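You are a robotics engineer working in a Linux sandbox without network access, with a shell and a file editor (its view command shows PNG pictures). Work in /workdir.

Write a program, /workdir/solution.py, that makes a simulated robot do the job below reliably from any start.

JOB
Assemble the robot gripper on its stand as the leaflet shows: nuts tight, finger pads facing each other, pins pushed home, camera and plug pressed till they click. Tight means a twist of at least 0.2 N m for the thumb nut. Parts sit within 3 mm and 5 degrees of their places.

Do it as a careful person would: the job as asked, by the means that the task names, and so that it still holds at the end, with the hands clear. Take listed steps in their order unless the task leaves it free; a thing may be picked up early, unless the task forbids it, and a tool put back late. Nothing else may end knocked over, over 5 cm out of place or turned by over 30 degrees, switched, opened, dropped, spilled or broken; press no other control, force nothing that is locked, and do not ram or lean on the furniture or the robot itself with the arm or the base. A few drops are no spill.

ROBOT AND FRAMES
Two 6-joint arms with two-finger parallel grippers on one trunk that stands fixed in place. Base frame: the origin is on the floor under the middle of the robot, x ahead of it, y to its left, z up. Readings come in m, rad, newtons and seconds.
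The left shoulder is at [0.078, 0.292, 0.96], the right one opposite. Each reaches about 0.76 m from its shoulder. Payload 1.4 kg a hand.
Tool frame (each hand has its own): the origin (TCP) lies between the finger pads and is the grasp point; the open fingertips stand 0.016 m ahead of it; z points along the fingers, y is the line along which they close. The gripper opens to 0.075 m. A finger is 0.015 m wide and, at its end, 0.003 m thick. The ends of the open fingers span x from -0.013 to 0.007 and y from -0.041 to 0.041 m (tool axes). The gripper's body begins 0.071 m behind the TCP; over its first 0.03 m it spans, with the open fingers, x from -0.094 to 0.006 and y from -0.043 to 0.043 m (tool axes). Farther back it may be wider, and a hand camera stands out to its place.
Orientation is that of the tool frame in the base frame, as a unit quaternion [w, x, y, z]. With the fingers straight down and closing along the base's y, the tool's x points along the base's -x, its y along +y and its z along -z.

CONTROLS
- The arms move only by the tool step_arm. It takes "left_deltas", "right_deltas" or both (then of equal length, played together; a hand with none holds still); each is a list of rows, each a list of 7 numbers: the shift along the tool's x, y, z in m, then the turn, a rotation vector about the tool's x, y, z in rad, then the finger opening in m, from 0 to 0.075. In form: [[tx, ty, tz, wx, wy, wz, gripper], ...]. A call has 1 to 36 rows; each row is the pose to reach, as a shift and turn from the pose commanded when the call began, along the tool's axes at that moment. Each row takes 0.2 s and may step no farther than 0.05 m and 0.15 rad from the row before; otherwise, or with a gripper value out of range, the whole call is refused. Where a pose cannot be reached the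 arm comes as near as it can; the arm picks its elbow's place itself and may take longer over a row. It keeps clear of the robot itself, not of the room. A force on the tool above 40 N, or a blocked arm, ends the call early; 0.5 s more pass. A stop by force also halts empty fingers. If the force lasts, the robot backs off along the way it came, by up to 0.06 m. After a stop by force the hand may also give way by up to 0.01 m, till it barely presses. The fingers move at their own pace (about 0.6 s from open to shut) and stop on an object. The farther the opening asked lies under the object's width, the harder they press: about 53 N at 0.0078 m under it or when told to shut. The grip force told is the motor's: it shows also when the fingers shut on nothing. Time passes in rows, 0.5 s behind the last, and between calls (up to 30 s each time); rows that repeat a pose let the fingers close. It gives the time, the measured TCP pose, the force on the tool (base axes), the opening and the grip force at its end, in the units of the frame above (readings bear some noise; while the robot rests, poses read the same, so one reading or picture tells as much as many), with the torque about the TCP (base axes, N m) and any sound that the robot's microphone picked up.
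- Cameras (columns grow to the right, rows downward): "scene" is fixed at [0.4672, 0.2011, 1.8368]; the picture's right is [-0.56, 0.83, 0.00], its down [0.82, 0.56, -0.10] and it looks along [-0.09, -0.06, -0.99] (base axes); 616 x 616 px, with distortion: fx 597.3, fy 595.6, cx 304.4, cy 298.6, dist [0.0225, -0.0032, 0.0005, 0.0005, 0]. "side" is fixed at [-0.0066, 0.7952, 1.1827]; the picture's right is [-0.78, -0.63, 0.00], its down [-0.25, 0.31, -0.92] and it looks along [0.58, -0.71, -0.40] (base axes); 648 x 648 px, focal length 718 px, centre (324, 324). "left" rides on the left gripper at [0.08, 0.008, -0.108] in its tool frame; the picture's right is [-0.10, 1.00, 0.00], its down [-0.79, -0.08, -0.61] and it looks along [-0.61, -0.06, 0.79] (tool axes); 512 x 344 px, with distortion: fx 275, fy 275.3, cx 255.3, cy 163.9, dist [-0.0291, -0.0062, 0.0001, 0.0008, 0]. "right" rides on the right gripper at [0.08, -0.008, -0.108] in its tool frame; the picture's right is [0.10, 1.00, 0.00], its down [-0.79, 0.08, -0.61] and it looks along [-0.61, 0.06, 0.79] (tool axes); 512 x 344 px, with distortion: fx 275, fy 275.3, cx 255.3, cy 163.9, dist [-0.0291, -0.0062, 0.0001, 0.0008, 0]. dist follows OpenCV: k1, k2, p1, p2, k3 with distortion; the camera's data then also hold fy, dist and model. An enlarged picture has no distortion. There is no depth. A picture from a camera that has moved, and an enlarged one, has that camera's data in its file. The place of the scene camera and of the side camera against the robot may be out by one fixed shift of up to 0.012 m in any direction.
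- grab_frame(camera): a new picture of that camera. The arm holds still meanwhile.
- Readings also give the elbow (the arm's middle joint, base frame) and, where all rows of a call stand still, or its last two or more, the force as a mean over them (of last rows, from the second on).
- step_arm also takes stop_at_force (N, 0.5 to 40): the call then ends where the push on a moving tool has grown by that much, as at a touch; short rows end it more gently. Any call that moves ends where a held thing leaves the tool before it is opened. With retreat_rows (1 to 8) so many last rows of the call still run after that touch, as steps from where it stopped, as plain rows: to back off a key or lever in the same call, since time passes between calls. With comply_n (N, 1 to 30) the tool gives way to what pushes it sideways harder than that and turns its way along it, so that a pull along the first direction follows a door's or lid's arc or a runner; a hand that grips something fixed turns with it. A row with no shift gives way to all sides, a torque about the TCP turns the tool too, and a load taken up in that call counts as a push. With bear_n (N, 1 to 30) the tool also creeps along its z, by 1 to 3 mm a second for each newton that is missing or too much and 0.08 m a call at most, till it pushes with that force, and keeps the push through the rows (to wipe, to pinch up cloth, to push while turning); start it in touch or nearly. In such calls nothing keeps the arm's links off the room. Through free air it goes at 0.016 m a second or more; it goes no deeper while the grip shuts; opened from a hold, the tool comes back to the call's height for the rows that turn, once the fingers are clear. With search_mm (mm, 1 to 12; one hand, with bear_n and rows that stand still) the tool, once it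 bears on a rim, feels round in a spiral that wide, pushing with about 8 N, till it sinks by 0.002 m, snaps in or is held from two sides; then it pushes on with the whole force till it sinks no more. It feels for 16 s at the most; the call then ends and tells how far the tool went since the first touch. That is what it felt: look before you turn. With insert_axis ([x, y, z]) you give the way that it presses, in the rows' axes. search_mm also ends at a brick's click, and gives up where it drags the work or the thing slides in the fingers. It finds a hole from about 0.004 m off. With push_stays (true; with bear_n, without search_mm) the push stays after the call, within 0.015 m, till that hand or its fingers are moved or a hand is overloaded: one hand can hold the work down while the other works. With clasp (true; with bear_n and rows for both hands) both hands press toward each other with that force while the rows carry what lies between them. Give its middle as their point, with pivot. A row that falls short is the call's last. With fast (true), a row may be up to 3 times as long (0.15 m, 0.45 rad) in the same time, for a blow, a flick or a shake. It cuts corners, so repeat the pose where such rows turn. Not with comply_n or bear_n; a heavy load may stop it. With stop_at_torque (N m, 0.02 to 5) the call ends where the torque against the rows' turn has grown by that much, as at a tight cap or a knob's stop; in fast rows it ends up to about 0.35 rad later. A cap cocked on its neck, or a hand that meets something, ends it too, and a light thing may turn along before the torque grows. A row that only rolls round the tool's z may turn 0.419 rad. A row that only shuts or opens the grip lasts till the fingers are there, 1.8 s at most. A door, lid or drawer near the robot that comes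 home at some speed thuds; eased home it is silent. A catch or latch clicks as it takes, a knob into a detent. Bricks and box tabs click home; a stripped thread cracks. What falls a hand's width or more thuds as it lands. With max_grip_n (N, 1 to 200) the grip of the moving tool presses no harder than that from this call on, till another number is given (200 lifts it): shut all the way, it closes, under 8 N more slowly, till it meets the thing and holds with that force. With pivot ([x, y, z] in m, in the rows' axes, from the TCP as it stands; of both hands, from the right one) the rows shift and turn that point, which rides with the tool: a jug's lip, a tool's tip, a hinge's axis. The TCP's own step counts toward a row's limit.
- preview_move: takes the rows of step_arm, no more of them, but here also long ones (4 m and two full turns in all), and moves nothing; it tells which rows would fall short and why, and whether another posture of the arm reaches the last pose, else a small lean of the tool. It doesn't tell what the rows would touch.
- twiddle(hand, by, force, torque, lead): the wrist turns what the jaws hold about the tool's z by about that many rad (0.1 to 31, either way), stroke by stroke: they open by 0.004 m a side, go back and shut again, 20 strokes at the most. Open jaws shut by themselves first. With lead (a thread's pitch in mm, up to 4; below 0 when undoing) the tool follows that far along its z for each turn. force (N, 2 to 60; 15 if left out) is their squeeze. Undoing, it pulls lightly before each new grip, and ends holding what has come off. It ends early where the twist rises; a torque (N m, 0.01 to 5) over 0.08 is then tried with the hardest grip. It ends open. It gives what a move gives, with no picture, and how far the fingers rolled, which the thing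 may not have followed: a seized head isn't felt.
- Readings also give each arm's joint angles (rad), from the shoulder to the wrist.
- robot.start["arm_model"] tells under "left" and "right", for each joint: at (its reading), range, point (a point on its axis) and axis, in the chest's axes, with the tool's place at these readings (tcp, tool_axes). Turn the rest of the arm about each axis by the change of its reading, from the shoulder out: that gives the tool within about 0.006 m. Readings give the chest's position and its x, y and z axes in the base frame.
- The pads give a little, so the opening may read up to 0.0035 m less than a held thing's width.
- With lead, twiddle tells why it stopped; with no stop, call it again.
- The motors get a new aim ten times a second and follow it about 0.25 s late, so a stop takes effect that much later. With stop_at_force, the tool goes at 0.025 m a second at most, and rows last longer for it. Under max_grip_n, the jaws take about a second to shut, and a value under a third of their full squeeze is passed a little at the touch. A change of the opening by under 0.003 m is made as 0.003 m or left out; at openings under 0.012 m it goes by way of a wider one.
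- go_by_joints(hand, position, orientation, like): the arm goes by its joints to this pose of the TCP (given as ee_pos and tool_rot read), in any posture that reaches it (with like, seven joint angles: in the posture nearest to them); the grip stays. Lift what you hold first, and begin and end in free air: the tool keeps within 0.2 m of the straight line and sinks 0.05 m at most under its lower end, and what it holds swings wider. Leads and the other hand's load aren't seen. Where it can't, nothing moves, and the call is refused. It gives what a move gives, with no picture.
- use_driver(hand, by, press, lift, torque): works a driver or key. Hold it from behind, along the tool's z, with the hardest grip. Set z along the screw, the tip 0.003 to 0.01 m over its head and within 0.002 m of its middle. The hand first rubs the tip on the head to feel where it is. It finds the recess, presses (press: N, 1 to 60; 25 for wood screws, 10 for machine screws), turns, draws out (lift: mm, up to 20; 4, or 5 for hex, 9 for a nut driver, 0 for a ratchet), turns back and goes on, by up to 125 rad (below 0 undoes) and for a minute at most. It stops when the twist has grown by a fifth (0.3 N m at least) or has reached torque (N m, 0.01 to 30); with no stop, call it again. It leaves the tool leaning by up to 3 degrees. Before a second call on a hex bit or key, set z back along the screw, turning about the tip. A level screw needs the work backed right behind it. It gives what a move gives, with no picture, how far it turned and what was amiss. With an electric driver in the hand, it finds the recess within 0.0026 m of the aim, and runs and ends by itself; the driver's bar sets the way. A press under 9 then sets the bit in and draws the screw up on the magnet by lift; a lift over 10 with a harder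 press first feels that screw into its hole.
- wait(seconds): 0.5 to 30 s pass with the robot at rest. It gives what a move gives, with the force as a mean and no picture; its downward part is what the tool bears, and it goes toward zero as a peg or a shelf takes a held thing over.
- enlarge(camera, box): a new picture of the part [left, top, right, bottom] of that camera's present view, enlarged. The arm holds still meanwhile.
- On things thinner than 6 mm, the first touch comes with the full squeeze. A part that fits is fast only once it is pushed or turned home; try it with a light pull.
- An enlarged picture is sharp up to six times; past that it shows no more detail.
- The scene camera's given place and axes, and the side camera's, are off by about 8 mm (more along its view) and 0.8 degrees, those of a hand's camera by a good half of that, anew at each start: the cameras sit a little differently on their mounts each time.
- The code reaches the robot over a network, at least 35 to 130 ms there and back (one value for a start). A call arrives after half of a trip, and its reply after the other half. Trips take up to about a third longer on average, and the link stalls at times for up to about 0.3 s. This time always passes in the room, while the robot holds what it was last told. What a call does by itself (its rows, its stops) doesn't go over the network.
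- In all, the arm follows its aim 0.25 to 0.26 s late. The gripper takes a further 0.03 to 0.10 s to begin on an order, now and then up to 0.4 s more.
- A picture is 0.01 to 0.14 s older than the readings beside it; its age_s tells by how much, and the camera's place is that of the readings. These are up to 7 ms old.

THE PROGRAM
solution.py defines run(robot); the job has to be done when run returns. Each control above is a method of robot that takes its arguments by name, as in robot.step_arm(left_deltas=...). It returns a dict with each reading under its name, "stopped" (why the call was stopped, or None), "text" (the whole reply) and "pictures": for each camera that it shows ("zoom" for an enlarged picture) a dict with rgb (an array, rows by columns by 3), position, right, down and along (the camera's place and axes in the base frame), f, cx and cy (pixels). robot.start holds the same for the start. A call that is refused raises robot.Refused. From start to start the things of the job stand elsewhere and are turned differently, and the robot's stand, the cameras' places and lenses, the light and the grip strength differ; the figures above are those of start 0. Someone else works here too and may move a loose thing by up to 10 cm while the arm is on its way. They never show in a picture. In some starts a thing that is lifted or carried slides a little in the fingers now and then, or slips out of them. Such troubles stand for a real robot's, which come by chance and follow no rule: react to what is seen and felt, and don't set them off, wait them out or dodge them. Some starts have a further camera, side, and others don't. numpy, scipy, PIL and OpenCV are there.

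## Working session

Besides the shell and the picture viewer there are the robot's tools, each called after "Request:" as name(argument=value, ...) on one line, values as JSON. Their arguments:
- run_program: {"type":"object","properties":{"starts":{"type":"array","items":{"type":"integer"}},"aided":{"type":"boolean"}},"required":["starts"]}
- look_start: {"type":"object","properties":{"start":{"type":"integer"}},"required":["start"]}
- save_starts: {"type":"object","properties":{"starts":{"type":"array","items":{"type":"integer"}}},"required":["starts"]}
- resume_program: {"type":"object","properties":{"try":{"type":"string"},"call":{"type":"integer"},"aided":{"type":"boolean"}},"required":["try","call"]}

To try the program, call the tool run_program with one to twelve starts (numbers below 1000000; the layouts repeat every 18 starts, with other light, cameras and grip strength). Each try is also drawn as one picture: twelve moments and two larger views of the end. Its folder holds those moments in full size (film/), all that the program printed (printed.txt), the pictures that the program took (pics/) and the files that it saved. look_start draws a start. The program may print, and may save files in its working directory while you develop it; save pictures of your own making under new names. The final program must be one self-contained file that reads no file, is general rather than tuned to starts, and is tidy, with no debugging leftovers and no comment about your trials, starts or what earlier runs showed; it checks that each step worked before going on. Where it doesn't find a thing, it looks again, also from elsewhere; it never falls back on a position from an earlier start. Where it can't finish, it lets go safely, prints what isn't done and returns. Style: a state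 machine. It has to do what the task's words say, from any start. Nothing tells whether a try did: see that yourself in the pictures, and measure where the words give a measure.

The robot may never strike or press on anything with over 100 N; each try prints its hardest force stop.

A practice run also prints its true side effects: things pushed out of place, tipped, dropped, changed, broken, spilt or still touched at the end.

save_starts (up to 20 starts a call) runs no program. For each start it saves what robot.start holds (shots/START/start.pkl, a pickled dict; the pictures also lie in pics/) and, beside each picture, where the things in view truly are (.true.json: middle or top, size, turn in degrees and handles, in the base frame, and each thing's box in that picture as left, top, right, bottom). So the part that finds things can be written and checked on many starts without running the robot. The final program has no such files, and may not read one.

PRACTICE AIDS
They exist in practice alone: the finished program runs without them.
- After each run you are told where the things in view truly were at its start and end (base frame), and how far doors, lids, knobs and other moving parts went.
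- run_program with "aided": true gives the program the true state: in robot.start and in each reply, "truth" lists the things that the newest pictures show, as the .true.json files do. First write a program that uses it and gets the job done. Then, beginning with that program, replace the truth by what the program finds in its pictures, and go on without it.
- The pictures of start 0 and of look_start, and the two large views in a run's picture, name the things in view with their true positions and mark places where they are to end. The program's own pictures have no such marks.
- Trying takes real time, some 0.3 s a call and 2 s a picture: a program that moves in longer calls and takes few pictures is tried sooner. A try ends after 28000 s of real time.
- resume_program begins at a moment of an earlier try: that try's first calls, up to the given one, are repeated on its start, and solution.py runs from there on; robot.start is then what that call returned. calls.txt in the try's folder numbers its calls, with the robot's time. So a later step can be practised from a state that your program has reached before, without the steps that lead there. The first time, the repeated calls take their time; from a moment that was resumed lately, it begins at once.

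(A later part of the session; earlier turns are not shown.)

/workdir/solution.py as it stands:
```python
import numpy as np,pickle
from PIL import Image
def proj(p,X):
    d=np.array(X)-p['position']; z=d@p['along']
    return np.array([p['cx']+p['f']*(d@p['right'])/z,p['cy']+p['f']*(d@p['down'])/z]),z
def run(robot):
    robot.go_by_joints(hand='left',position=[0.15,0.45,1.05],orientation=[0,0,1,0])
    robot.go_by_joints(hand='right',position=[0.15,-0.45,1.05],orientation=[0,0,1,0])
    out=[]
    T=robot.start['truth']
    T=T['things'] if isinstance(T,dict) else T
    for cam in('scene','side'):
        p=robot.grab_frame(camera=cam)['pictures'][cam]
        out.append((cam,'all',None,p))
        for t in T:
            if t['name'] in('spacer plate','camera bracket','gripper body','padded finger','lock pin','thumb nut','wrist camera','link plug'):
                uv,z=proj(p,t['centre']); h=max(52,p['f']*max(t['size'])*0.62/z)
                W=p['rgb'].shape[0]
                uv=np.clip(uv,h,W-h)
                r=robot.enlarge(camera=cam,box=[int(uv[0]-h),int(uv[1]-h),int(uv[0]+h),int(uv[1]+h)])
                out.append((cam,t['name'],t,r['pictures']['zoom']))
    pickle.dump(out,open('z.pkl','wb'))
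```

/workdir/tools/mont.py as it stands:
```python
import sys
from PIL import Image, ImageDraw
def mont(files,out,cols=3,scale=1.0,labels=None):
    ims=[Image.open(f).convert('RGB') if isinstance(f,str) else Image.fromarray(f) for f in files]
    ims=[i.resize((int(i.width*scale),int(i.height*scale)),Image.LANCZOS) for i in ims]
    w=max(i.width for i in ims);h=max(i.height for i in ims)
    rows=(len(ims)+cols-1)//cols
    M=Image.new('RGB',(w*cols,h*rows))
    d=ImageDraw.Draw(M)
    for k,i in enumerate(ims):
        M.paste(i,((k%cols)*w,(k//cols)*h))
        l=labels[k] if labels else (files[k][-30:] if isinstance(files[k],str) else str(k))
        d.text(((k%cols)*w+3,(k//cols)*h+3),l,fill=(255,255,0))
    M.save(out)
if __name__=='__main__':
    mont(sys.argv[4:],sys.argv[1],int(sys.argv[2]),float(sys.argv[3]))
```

Request:
run_program(starts=[5,13], aided=true)

```text
start 5: the program crashed; ended at 0 s after 1 calls; force stops 0; side effects: none; picture: runs/004_start5/film.png
truly, at the start (base frame, m): spacer plate middle [0.358, 0.192, 0.726], turned -88.0 degrees; camera bracket middle [0.412, -0.131, 0.725], turned 88.0 degrees; gripper body middle [0.432, 0.344, 0.753], turned -88.0 degrees; padded finger middle [0.397, 0.104, 0.729], turned 124.0 degrees; lock pin middle [0.418, -0.029, 0.727], turned -108.0 degrees; padded finger middle [0.563, 0.144, 0.754], turned 80.0 degrees; lock pin middle [0.549, 0.018, 0.727], turned -108.0 degrees; thumb nut middle [0.406, 0.041, 0.733], turned -100.0 degrees; thumb nut middle [0.546, 0.078, 0.733], turned -144.0 degrees; wrist camera middle [0.439, 0.23, 0.736], turned 156.0 degrees; link plug middle [0.542, -0.168, 0.727], turned -158.0 degrees; shock cradle middle [0.39, -0.255,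 0.74], turned -90.0 degrees; pop shield middle [0.5, -0.309, 0.812], turned -90.0 degrees; battery middle [0.5, -0.243, 0.749], turned -90.0 degrees; stem middle [0.38, -0.335, 0.744], turned -90.0 degrees; leaflet middle [0.663, 0.15, 0.867], turned -89.0 degrees
truly, at the end (base frame, m): spacer plate middle [0.358, 0.192, 0.726], turned -88.0 degrees; camera bracket middle [0.412, -0.131, 0.725], turned 88.0 degrees; gripper body middle [0.432, 0.344, 0.753], turned -88.0 degrees; padded finger middle [0.397, 0.104, 0.729], turned 124.0 degrees; lock pin middle [0.418, -0.029, 0.727], turned -108.0 degrees; padded finger middle [0.563, 0.144, 0.754], turned 80.0 degrees; lock pin middle [0.549, 0.018, 0.727], turned -108.0 degrees; thumb nut middle [0.406, 0.041, 0.733], turned -100.0 degrees; thumb nut middle [0.546, 0.078, 0.733], turned -144.0 degrees; wrist camera middle [0.439, 0.23, 0.736], turned 156.0 degrees; link plug middle [0.542, -0.168, 0.727], turned -158.0 degrees; shock cradle middle [0.39, -0.255, 0.74], turned -90.0 degrees; pop shield middle [0.5, -0.309, 0.812], turned -90.0 degrees; battery middle [0.5, -0.243, 0.749], turned -90.0 degrees; stem middle [0.38, -0.335, 0.744], turned -90.0 degrees; leaflet middle [0.663, 0.15, 0.867], turned -89.0 degrees
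Traceback (most recent call last):
  File "solution.py", line 7, in run
    robot.go_by_joints(hand='left',position=[0.15,0.45,1.05],orientation=[0,0,1,0])
    ~~~~~~~~~~~~~~~~~~^^^^^^^^^^^^^^^^^^^^^^^^^^^^^^^^^^^^^^^^^^^^^^^^^^^^^^^^^^^^^
Refused: it found no way there; nothing moved

start 13: the program crashed; ended at 0 s after 1 calls; force stops 0; side effects: none; picture: runs/004_start13/film.png
truly, at the start (base frame, m): spacer plate middle [0.383, 0.278, 0.726], turned -88.0 degrees; camera bracket middle [0.392, -0.09, 0.725], turned 86.0 degrees; gripper body middle [0.46, 0.208, 0.753], turned -96.0 degrees; padded finger middle [0.36, 0.16, 0.754], turned -52.0 degrees; lock pin middle [0.499, -0.067, 0.727], turned -103.0 degrees; padded finger middle [0.627, 0.311, 0.754], turned -64.0 degrees; lock pin middle [0.504, -0.149, 0.727], turned -58.0 degrees; thumb nut middle [0.35, 0.379, 0.733], turned 96.0 degrees; thumb nut middle [0.56, 0.071, 0.733], turned -77.0 degrees; wrist camera middle [0.565, 0.384, 0.736], turned -126.0 degrees; link plug middle [0.382, 0.08, 0.727], turned 21.0 degrees; shock cradle middle [0.39, -0.305, 0.74], turned -90.0 degrees; water bottle middle [0.48, 0.65, 0.95], turned -90.0 degrees; battery middle [0.5, -0.293, 0.749], turned -90.0 degrees; pop shield middle [0.5, -0.359, 0.812], turned -90.0 degrees; stem middle [0.38, -0.385, 0.744], turned -90.0 degrees
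truly, at the end (base frame, m): spacer plate middle [0.383, 0.278, 0.726], turned -88.0 degrees; camera bracket middle [0.392, -0.09, 0.725], turned 86.0 degrees; gripper body middle [0.46, 0.208, 0.753], turned -96.0 degrees; padded finger middle [0.36, 0.16, 0.754], turned -52.0 degrees; lock pin middle [0.499, -0.067, 0.727], turned -103.0 degrees; padded finger middle [0.627, 0.311, 0.754], turned -64.0 degrees; lock pin middle [0.504, -0.149, 0.727], turned -58.0 degrees; thumb nut middle [0.35, 0.379, 0.733], turned 96.0 degrees; thumb nut middle [0.56, 0.071, 0.733], turned -77.0 degrees; wrist camera middle [0.565, 0.384, 0.736], turned -126.0 degrees; link plug middle [0.382, 0.08, 0.727], turned 21.0 degrees; shock cradle middle [0.39, -0.305, 0.74], turned -90.0 degrees; water bottle middle [0.48, 0.65, 0.95], turned -90.0 degrees; battery middle [0.5, -0.293, 0.749], turned -90.0 degrees; pop shield middle [0.5, -0.359, 0.812], turned -90.0 degrees; stem middle [0.38, -0.385, 0.744], turned -90.0 degrees
Traceback (most recent call last):
  File "solution.py", line 7, in run
    robot.go_by_joints(hand='left',position=[0.15,0.45,1.05],orientation=[0,0,1,0])
    ~~~~~~~~~~~~~~~~~~^^^^^^^^^^^^^^^^^^^^^^^^^^^^^^^^^^^^^^^^^^^^^^^^^^^^^^^^^^^^^
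Refused: it found no way there; nothing moved
```

```bash
mkdir -p /workdir/src && cd /workdir && cat > src/a_geo.py <<'E'
import math

import cv2
import numpy as np
from scipy.spatial.transform import Rotation

MM = 0.001
DEG = math.pi / 180
EX, EY, EZ = np.eye(3)


# ---------------------------------------------------------------- poses (4 x 4 matrices)

def unit(v):
    v = np.asarray(v, float)
    return v / (np.linalg.norm(v) + 1e-12)


def rot(v):
    return cv2.Rodrigues(np.asarray(v, float).reshape(3, 1))[0]


def rotvec(R):
    return Rotation.from_matrix(R[:3, :3]).as_rotvec()


def angle(R):
    return math.acos(min(1.0, max(-1.0, (R[0, 0] + R[1, 1] + R[2, 2] - 1) / 2)))


def pose(p=(0, 0, 0), R=None):
    T = np.eye(4)
    T[:3, 3] = p
    if R is not None:
        T[:3, :3] = R
    return T


def turned(v, about=(0, 0, 0)):
    """The motion that turns by the rotation vector v about a point."""
    R = rot(v)
    return pose(np.asarray(about, float) - R @ np.asarray(about, float), R)


def inv(T):
    return pose(-T[:3, :3].T @ T[:3, 3], T[:3, :3].T)


def apply(T, X):
    return np.asarray(X, float) @ T[:3, :3].T + T[:3, 3]


def between(A, B, s):
    """The pose a share s of the way from A to B."""
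    return pose(A[:3, 3] + s * (B[:3, 3] - A[:3, 3]), A[:3, :3] @ rot(s * rotvec(A[:3, :3].T @ B[:3, :3])))


def wrap(a):
    return (a + math.pi) % (2 * math.pi) - math.pi


def heading(v):
    return math.atan2(v[1], v[0])


def quat(T):
    x, y, z, w = Rotation.from_matrix(T[:3, :3]).as_quat()
    return [float(w), float(x), float(y), float(z)]


def hand_down(yaw, lean=(0, 0)):
    """Tool axes with the fingers down and the camera trailing the heading `yaw`, then leant by a level rotation vector."""
    return rot([lean[0], lean[1], 0]) @ rot(EZ * yaw) @ np.diag([-1.0, 1.0, -1.0])
E
cat > src/b_kin.py <<'E'


# ---------------------------------------------------------------- kinematics

class Kinematics:
    """Closed-form kinematics of one arm, with its sizes taken from the robot's arm model."""

    JOINTS = [0, 1, 3, 4, 5, 6]

    def __init__(self, model, chest):
        P = np.array(model["point"]) + chest
        A = np.array(model["axis"])
        at = np.array(model["at"])
        tool = np.array(model["tool_axes"]).T
        self.range = np.array(model["range"])[self.JOINTS]
        self.foot = P[0]
        self.side = float(np.sign(A[0][2]))
        self.shoulder = (np.hypot(*(P[1] - P[0])[:2]), P[1][2])
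        self.upper = np.linalg.norm(P[3] - P[1])
        self.fore = np.linalg.norm(P[4] - P[3])
        out = np.array([math.cos(self.side * at[0]), math.sin(self.side * at[0]), 0])
        self.crook = at[1] + at[3] - math.atan2((P[4] - P[3]) @ out, (P[4] - P[3])[2])
        wrist = P[5] + A[5] * ((P[6] - P[5]) @ A[5])
        self.link = np.linalg.norm(wrist - P[4])
        self.reach = tool.T @ (np.array(model["tcp"]) + chest - wrist)

    def frames(self, q):
        """Shoulder, elbow, wrist pitch point, wrist centre and tool pose for six joint angles."""
        az = self.side * q[0]
        out = np.array([math.cos(az), math.sin(az), 0])
        across = np.array([-out[1], out[0], 0])

        def way(a):
            return out * math.sin(a) + EZ * math.cos(a)

        shoulder = np.array([*self.foot[:2], self.shoulder[1]]) + out * self.shoulder[0]
        elbow = shoulder + self.upper * way(q[1])
        pitch = elbow + self.fore * way(q[1] + q[2] - self.crook)
        total = q[1] + q[2] + q[3]
        wrist = pitch + self.link * way(total)
        x = way(total + math.pi / 2)
        z = way(total) * math.sin(q[4]) - self.side * across * math.cos(q[4]) * -1
        y = np.cross(z, x)
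        c, s = math.cos(self.side * q[5]), math.sin(self.side * q[5])
        R = np.stack([c * x + s * y, c * y - s * x, z], 1)
        return shoulder, elbow, pitch, wrist, pose(wrist + R @ self.reach, R)

    def solve(self, T):
        """Joint angles for a tool pose, and how far inside its limits the arm stays (rad; below 0: out of reach)."""
        R = T[:3, :3]
        wrist = T[:3, 3] - R @ self.reach
        dx, dy = wrist[0] - self.foot[0], wrist[1] - self.foot[1]
        az = math.atan2(dy, dx)
        c, s = math.cos(az), math.sin(az)
        zr, zt = R[0, 2] * c + R[1, 2] * s, -R[0, 2] * s + R[1, 2] * c
        total = math.atan2(zr, R[2, 2]) % (2 * math.pi)
        q4 = math.acos(max(-1.0, min(1.0, self.side * zt)))
        r = math.hypot(dx, dy) - self.shoulder[0] - self.link * math.sin(total)
        h = wrist[2] - self.shoulder[1] - self.link * math.cos(total)
        k = (r * r + h * h - self.upper ** 2 - self.fore ** 2) / (2 * self.upper * self.fore)
        bend = math.acos(max(-1.0, min(1.0, k)))
        q1 = math.atan2(r, h) - math.atan2(self.fore * math.sin(bend), self.upper + self.fore * math.cos(bend))
        q2 = bend + self.crook
        x = np.array([c * math.cos(total), s * math.cos(total), -math.sin(total)])
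        q5 = self.side * math.atan2(-(x @ R[:, 1]), x @ R[:, 0])
        q = np.array([self.side * az, q1, q2, total - q1 - q2, q4, q5])
        room = min((q - self.range[:, 0]).min(), (self.range[:, 1] - q).min(), bend - 0.2 if k < 1 else 0.8 - k)
        return q, room
E
cat > tools/t_kin.py <<'E'
import pickle
exec(open('src/a_geo.py').read());exec(open('src/b_kin.py').read())
def poe(m,q7):
    T=np.eye(4)
    for i in range(7):
        if i==2: continue
        T=T@turned(np.array(m['axis'][i])*(q7[i]-m['at'][i]),m['point'][i])
    return T@pose(m['tcp'],np.array(m['tool_axes']).T)
for s in (0,3):
  d=pickle.load(open(f'shots/{s}/start.pkl','rb'))
  for h in('left','right'):
    m=d['arm_model'][h];K=Kinematics(m,np.array(d['chest position']))
    print(K.reach,K.link,K.upper,K.fore,K.crook,K.shoulder)
    for k in range(3):
        q=np.array(m['at'])+np.random.uniform(-.5,.5,7)
        T=pose(d['chest position'])@poe(m,q);T2=K.frames(q[K.JOINTS])[-1]
        print(np.abs(T-T2).max().round(4),np.abs(K.solve(T)[0]-q[K.JOINTS]).max().round(4))
E
python3 tools/t_kin.py
```

```text
[ 4.39767047e-02 -1.24478249e-05  1.66376490e-01] 0.07397868045566632 0.2639955681446187 0.2522224018599458 0.24025433308189004 (np.float64(0.01995419755339712), np.float64(0.9602))
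0.0002 0.0005
0.0001 0.0004
0.0001 0.0004
[4.39653203e-02 2.99052039e-05 1.66337298e-01] 0.07393170604356689 0.26397829456226135 0.2522808355781311 0.24009650792480164 (np.float64(0.020041207548448788), np.float64(0.9602))
0.0001 0.0003
0.0002 0.0004
0.0002 0.0004
[4.39542015e-02 9.80468638e-06 1.66296323e-01] 0.07396652966458506 0.26404177699750475 0.25223508875650114 0.24006356458307954 (np.float64(0.019980990966416066), np.float64(0.96))
0.0002 0.0002
0.0002 0.0002
0.0003 0.0002
[4.39464937e-02 3.84903054e-05 1.66267461e-01] 0.07395455638111832 0.26395978860424935 0.2522405201390133 0.24002109612789968 (np.float64(0.02005691900566984), np.float64(0.96))
0.0001 0.0005
0.0001 0.0004
0.0001 0.0004
```

```bash
cd /workdir && sed -i 's/ - self.side \* across \* math.cos(q\[4\]) \* -1/ + self.side * across * math.cos(q[4])/' src/b_kin.py && cat > tools/t_kin2.py <<'E'
import pickle
exec(open('src/a_geo.py').read());exec(open('src/b_kin.py').read())
d=pickle.load(open(f'shots/0/start.pkl','rb'))
K=Kinematics(d['arm_model']['left'],np.array(d['chest position']))
for yaw in(0,90,115):
 for z in(0.73,0.8,0.87,0.95,1.0):
  s=''
  for lean in(-45,-30,-15,0,10,20,30,45,60,90):
    rs=[r for r in np.arange(0.05,0.85,0.005) if K.solve(pose([0.06+r,0.3,z],hand_down(yaw*DEG,(0,-lean*DEG))))[1]>0.02]
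    s+=f' {lean}:'+(f'{rs[0]:.2f}-{rs[-1]:.3f}' if rs else '-')
  print(yaw,z,s)
E
python3 tools/t_kin2.py
```

```text
0 0.73  -45:0.05-0.285 -30:0.05-0.360 -15:0.05-0.425 0:0.07-0.485 10:0.11-0.530 20:0.15-0.570 30:0.19-0.615 45:0.24-0.670 60:0.35-0.710 90:0.59-0.735
0 0.8  -45:0.05-0.260 -30:0.05-0.335 -15:0.05-0.415 0:0.05-0.480 10:0.06-0.520 20:0.10-0.565 30:0.16-0.610 45:0.24-0.670 60:0.30-0.715 90:0.57-0.760
0 0.87  -45:0.05-0.205 -30:0.05-0.290 -15:0.05-0.380 0:0.05-0.465 10:0.05-0.505 20:0.05-0.550 30:0.06-0.595 45:0.13-0.655 60:0.26-0.710 90:0.51-0.770
0 0.95  -45:- -30:0.06-0.145 -15:0.05-0.295 0:0.05-0.410 10:0.05-0.470 20:0.05-0.515 30:0.05-0.565 45:0.09-0.635 60:0.16-0.695 90:0.34-0.770
0 1.0  -45:- -30:- -15:- 0:0.10-0.345 10:0.08-0.430 20:0.07-0.490 30:0.06-0.535 45:0.09-0.610 60:0.12-0.675 90:0.29-0.765
90 0.73  -45:0.05-0.305 -30:0.05-0.390 -15:0.05-0.465 0:0.10-0.530 10:0.14-0.570 20:0.18-0.610 30:0.22-0.650 45:0.06-0.695 60:0.08-0.725 90:0.10-0.715
90 0.8  -45:0.05-0.270 -30:0.05-0.360 -15:0.05-0.455 0:0.05-0.520 10:0.09-0.565 20:0.15-0.605 30:0.21-0.645 45:0.06-0.700 60:0.08-0.735 90:0.10-0.745
90 0.87  -45:0.05-0.195 -30:0.05-0.305 -15:0.05-0.415 0:0.05-0.505 10:0.05-0.550 20:0.05-0.595 30:0.05-0.635 45:0.06-0.695 60:0.08-0.735 90:0.10-0.760
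90 0.95  -45:- -30:- -15:0.09-0.310 0:0.07-0.455 10:0.07-0.520 20:0.07-0.565 30:0.09-0.610 45:0.12-0.675 60:0.14-0.725 90:0.10-0.770
90 1.0  -45:- -30:- -15:- 0:0.14-0.385 10:0.11-0.480 20:0.10-0.535 30:0.10-0.585 45:0.13-0.655 60:0.15-0.710 90:0.34-0.770
115 0.73  -45:0.05-0.315 -30:0.05-0.405 -15:0.06-0.485 0:0.12-0.550 10:0.16-0.590 20:0.20-0.630 30:0.23-0.665 45:0.07-0.705 60:0.09-0.730 90:0.11-0.705
115 0.8  -45:0.05-0.275 -30:0.05-0.375 -15:0.05-0.470 0:0.07-0.540 10:0.12-0.585 20:0.18-0.625 30:0.23-0.665 45:0.07-0.710 60:0.09-0.745 90:0.11-0.735
115 0.87  -45:0.05-0.190 -30:0.05-0.310 -15:0.05-0.430 0:0.05-0.525 10:0.05-0.570 20:0.05-0.610 30:0.05-0.655 45:0.07-0.710 60:0.09-0.745 90:0.11-0.760
115 0.95  -45:- -30:- -15:0.12-0.320 0:0.09-0.470 10:0.08-0.540 20:0.09-0.585 30:0.11-0.630 45:0.13-0.690 60:0.14-0.740 90:0.11-0.770
115 1.0  -45:- -30:- -15:- 0:0.16-0.405 10:0.12-0.500 20:0.11-0.560 30:0.12-0.605 45:0.14-0.675 60:0.15-0.725 90:0.36-0.770
```

```bash
cd /workdir && cat > tools/explore_base.py <<'E'
import pickle
def rpose(r,h):
    q=r[h+'_tool_rot']; return pose(r[h+'_ee_pos'],Rotation.from_quat([*q[1:],q[0]]).as_matrix())
def proj(p,X):
    d=np.array(X)-p['position']; z=d@p['along']
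    return np.array([p['cx']+p['f']*(d@p['right'])/z,p['cy']+p['f']*(d@p['down'])/z]),z
class XA:
    def __init__(s,robot,h):
        s.robot=robot;s.h=h;s.K=Kinematics(robot.start['arm_model'][h],np.array(robot.start['chest position']));s.r=robot.start;s.T=rpose(s.r,h);s.g=s.r[h+'_opening']
    def go(s,T,g=None,step=0.03,**kw):
        if g is not None: s.g=g
        D=inv(s.T)@T; w=rotvec(D)
        n=int(max(np.linalg.norm(D[:3,3])/step,np.linalg.norm(w)/0.13))+1
        rows=[[*(D[:3,3]*k/n),*(w*k/n),s.g] for k in range(1,n+1)]
        s.r=s.robot.step_arm(**{s.h+'_deltas':[[float(v) for v in r] for r in rows]},**kw); s.T=rpose(s.r,s.h); return s.r
E
cat > tools/e1.py <<'E'
def run(robot):
    A={h:XA(robot,h) for h in('left','right')}
    park={'left':pose([0.2,0.42,0.98],hand_down(0.6)),'right':pose([0.2,-0.42,0.98],hand_down(-0.6))}
    for h in A: A[h].go(park[h])
    out=[]
    T=robot.start['truth']
    T=T['things'] if isinstance(T,dict) else T
    T=[t for t in T if t['name'] in('spacer plate','camera bracket','gripper body','padded finger','lock pin','thumb nut','wrist camera','link plug')]
    T.append(dict(name='stand',centre=STAND,size=[.14,.08,.08]))
    for cam in('scene','side'):
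        p=robot.grab_frame(camera=cam)['pictures'][cam]
        out.append((cam,'all',None,p,None))
        for t in T:
                uv,z=proj(p,t['centre']); h=max(52,p['f']*max(t['size'])*0.62/z)
                W=p['rgb'].shape[0]
                uv=np.clip(uv,h,W-h)
                r=robot.enlarge(camera=cam,box=[int(uv[0]-h),int(uv[1]-h),int(uv[0]+h),int(uv[1]+h)])
                out.append((cam,t['name'],t,r['pictures']['zoom'],None))
    for h in A:
      a=A[h]
      for t in sorted(T,key=lambda t:t['centre'][1]):
        X=np.array(t['centre'])
        if (X[1]>0.03)!=(h=='left'): continue
        az=heading(X-a.K.foot)
        for yaw in(-100,0,100):
            for lean in(0,15,30):
                R=hand_down(az+yaw*DEG,(math.sin(az)*lean*DEG,-math.cos(az)*lean*DEG))
                al=R@np.array([-0.5,0,0.86]); 
                d=(0.845-(X[2]-(R@np.array([0.08,0,-0.108]))[2]))/-al[2]
                Tt=pose(X-al*d-R@np.array([0.08,0,-0.108]),R)
                if a.K.solve(Tt)[1]>0.03 and Tt[0,3]<0.58 and Tt[1,3]<0.41 and Tt[1,3]>-0.22: break
            else: continue
            a.go(Tt); a.go(Tt)
            p=robot.grab_frame(camera=h)['pictures'][h]
            out.append((h,'all',t,p,{k:v for k,v in a.r.items() if k not in('text','truth')}))
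            uv,z=proj(p,X); hh=min(160,max(29,p['f']*max(t['size'])*0.6/z+14)); 
            uv=np.clip(uv,[hh*1.48,hh],[512-hh*1.48,344-hh])
            r=robot.enlarge(camera=h,box=[int(uv[0]-hh*1.48),int(uv[1]-hh),int(uv[0]+hh*1.48),int(uv[1]+hh)])
            out.append((h,t['name'],t,r['pictures']['zoom'],None))
      a.go(pose(a.T[:3,3]+[-.05,0,0.05],a.T[:3,:3]));a.go(park[h])
    pickle.dump(out,open('z.pkl','wb'))
STAND=[0.48,0.12,0.76]
E
cat src/a_geo.py src/b_kin.py tools/explore_base.py tools/e1.py > solution.py
```

```text
(no output)
```

Request:
run_program(starts=[5], aided=true)

```text
start 5: the program ran to its end; ended at 165 s after 176 calls; force stops 0; side effects: none; picture: runs/005_start5/film.png
truly, at the start (base frame, m): spacer plate middle [0.358, 0.192, 0.726], turned -88.0 degrees; camera bracket middle [0.412, -0.131, 0.725], turned 88.0 degrees; gripper body middle [0.432, 0.344, 0.753], turned -88.0 degrees; padded finger middle [0.397, 0.104, 0.729], turned 124.0 degrees; lock pin middle [0.418, -0.029, 0.727], turned -108.0 degrees; padded finger middle [0.563, 0.144, 0.754], turned 80.0 degrees; lock pin middle [0.549, 0.018, 0.727], turned -108.0 degrees; thumb nut middle [0.406, 0.041, 0.733], turned -100.0 degrees; thumb nut middle [0.546, 0.078, 0.733], turned -144.0 degrees; wrist camera middle [0.439, 0.23, 0.736], turned 156.0 degrees; link plug middle [0.542, -0.168, 0.727], turned -158.0 degrees; shock cradle middle [0.39, -0.255, 0.74], turned -90.0 degrees; pop shield middle [0.5, -0.309, 0.812], turned -90.0 degrees; battery middle [0.5, -0.243, 0.749], turned -90.0 degrees; stem middle [0.38, -0.335, 0.744], turned -90.0 degrees; leaflet middle [0.663, 0.15, 0.867], turned -89.0 degrees
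truly, at the end (base frame, m): spacer plate middle [0.358, 0.192, 0.726], turned -88.0 degrees; camera bracket middle [0.412, -0.131, 0.725], turned 88.0 degrees; gripper body middle [0.432, 0.344, 0.753], turned -88.0 degrees; padded finger middle [0.397, 0.104, 0.729], turned 124.0 degrees; lock pin middle [0.418, -0.029, 0.727], turned -108.0 degrees; padded finger middle [0.563, 0.144, 0.754], turned 80.0 degrees; lock pin middle [0.549, 0.018, 0.727], turned -108.0 degrees; thumb nut middle [0.406, 0.041, 0.733], turned -100.0 degrees; thumb nut middle [0.546, 0.078, 0.733], turned -144.0 degrees; wrist camera middle [0.439, 0.23, 0.736], turned 156.0 degrees; link plug middle [0.542, -0.168, 0.727], turned -158.0 degrees; stem middle [0.38, -0.335, 0.744], turned -90.0 degrees; shock cradle middle [0.39, -0.255, 0.74], turned -90.0 degrees; cast foot middle [0.458, -0.44, 0.735], turned -90.0 degrees; pop shield middle [0.5, -0.309, 0.812], turned -90.0 degrees; microphone body middle [0.385, -0.645, 0.755], turned -90.0 degrees
```

```bash
cd /workdir && cat > tools/show_z.py <<'E'
import pickle,sys
sys.path.insert(0,'tools')
from mont import mont
Z=pickle.load(open(sys.argv[1],'rb'))
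idx=[i for i,z in enumerate(Z) if z[1] in sys.argv[2].split(',') and (len(sys.argv)<6 or z[0] in sys.argv[5].split(','))]
mont([Z[i][3]['rgb'] for i in idx],'v/a.png',int(sys.argv[3]),float(sys.argv[4]),[f'{i} {Z[i][0]} {Z[i][1]}' for i in idx])
E
python3 tools/show_z.py runs/005_start5/z.pkl "padded finger,link plug,wrist camera" 4 1 left,right
```

```text
(no output)
```

View /workdir/v/a.png

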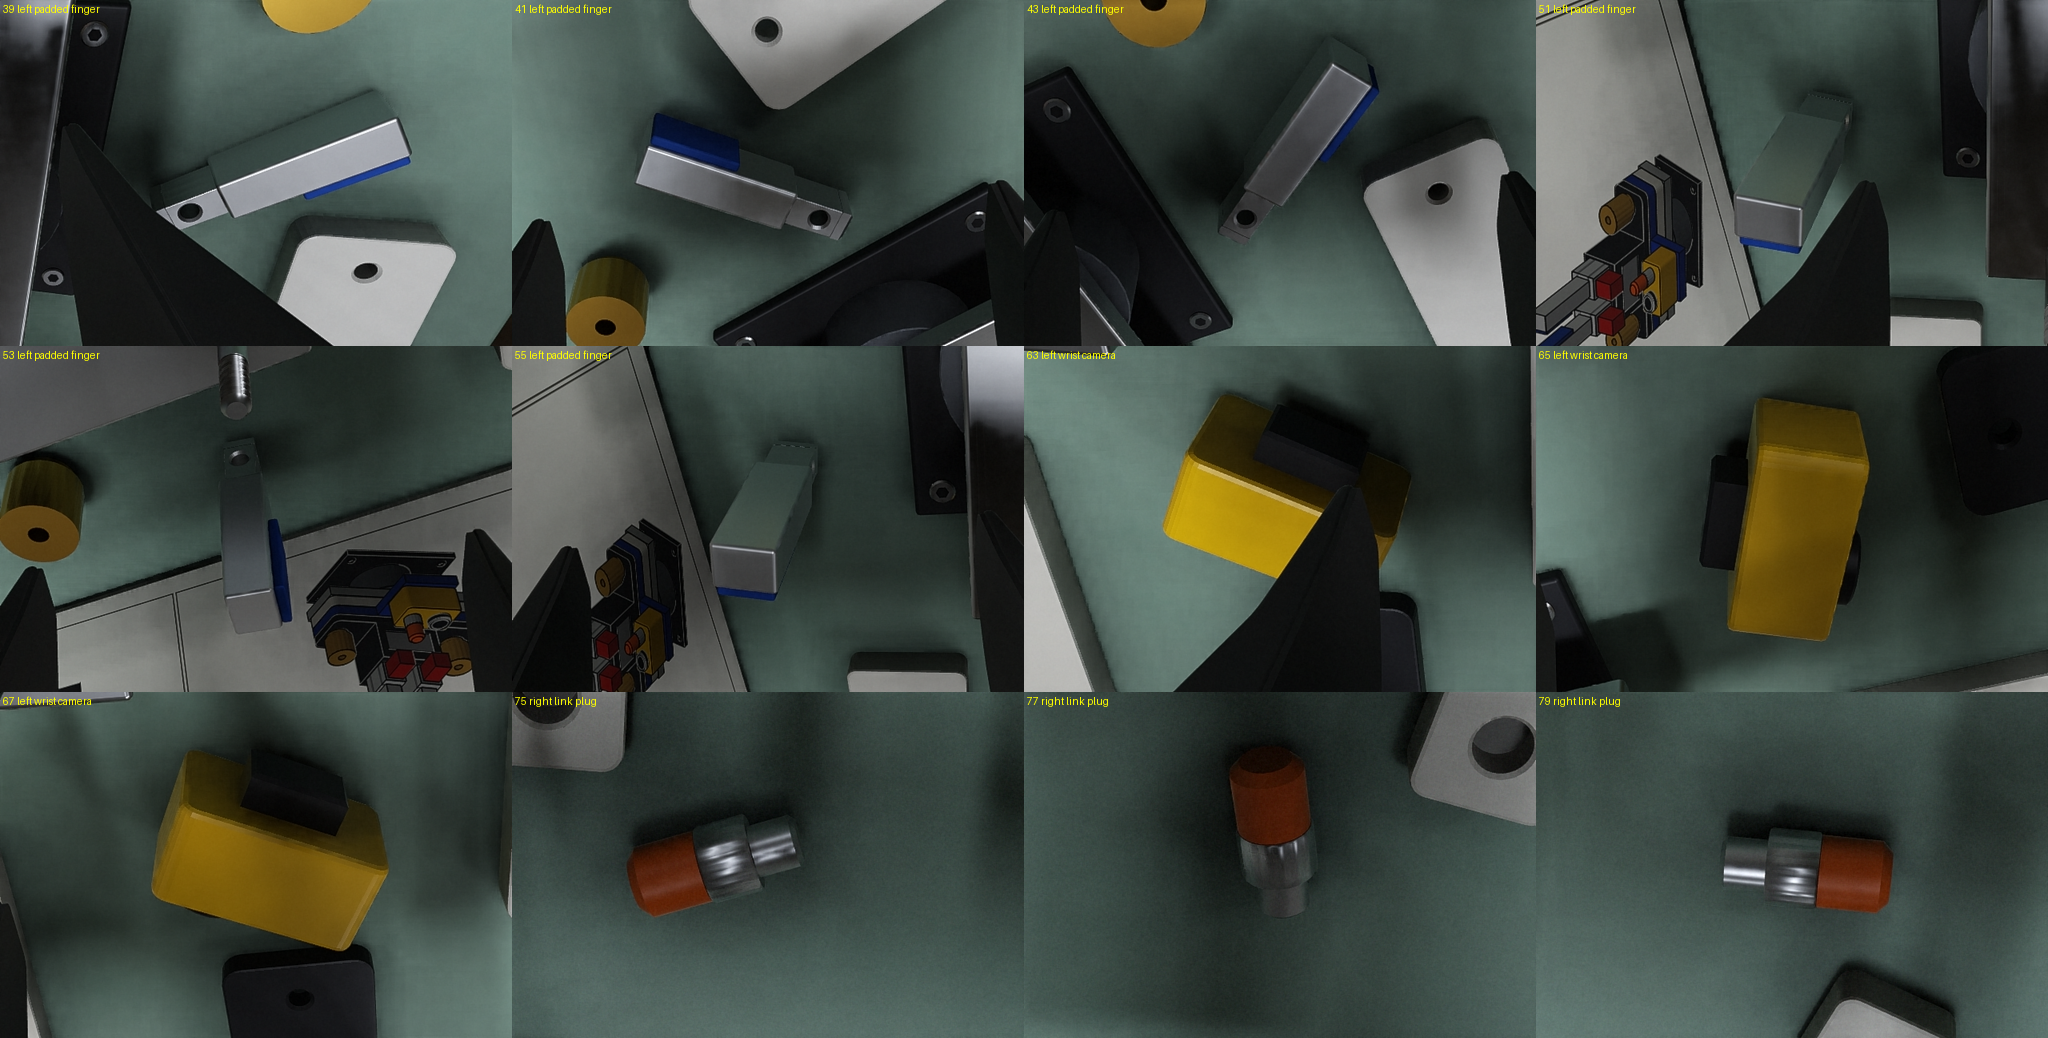

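```bash
cd /workdir && python3 tools/show_z.py runs/005_start5/z.pkl "gripper body,stand,lock pin,thumb nut" 4 1 left,right
```

```text
(no output)
```

View /workdir/v/a.png

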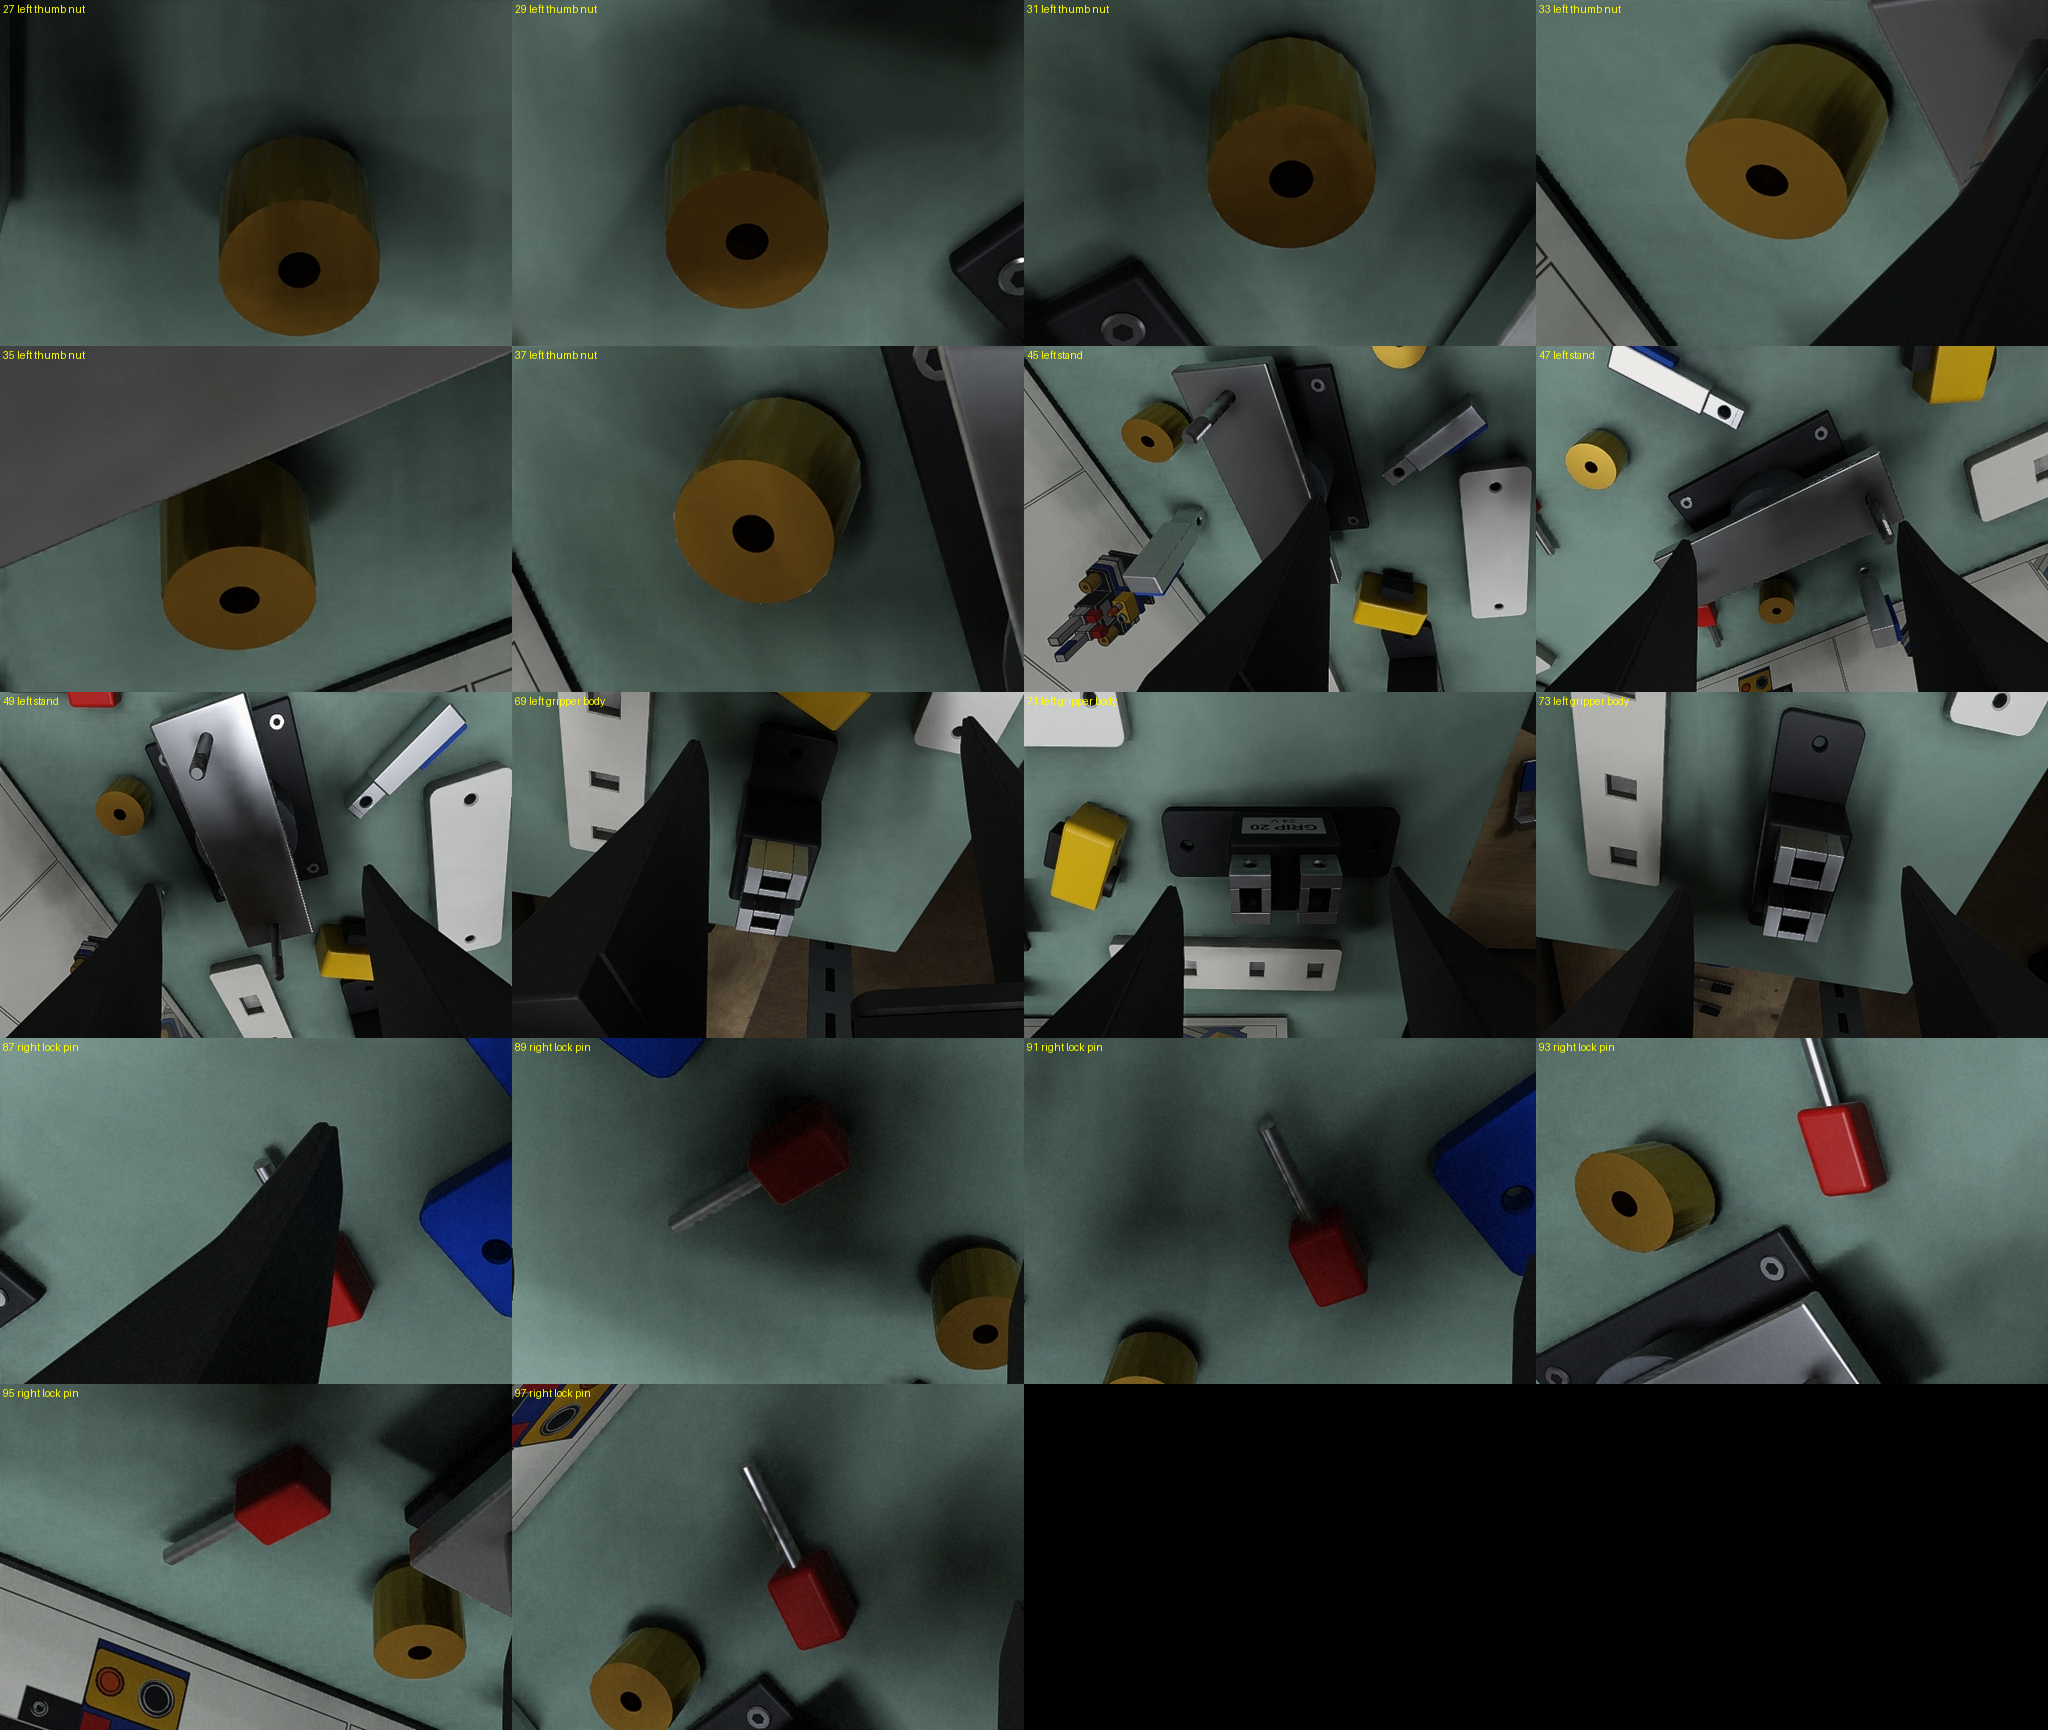

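```bash
cd /workdir && python3 tools/show_z.py runs/005_start5/z.pkl "gripper body,stand,camera bracket,wrist camera" 4 0.8 scene,side
```

```text
(no output)
```

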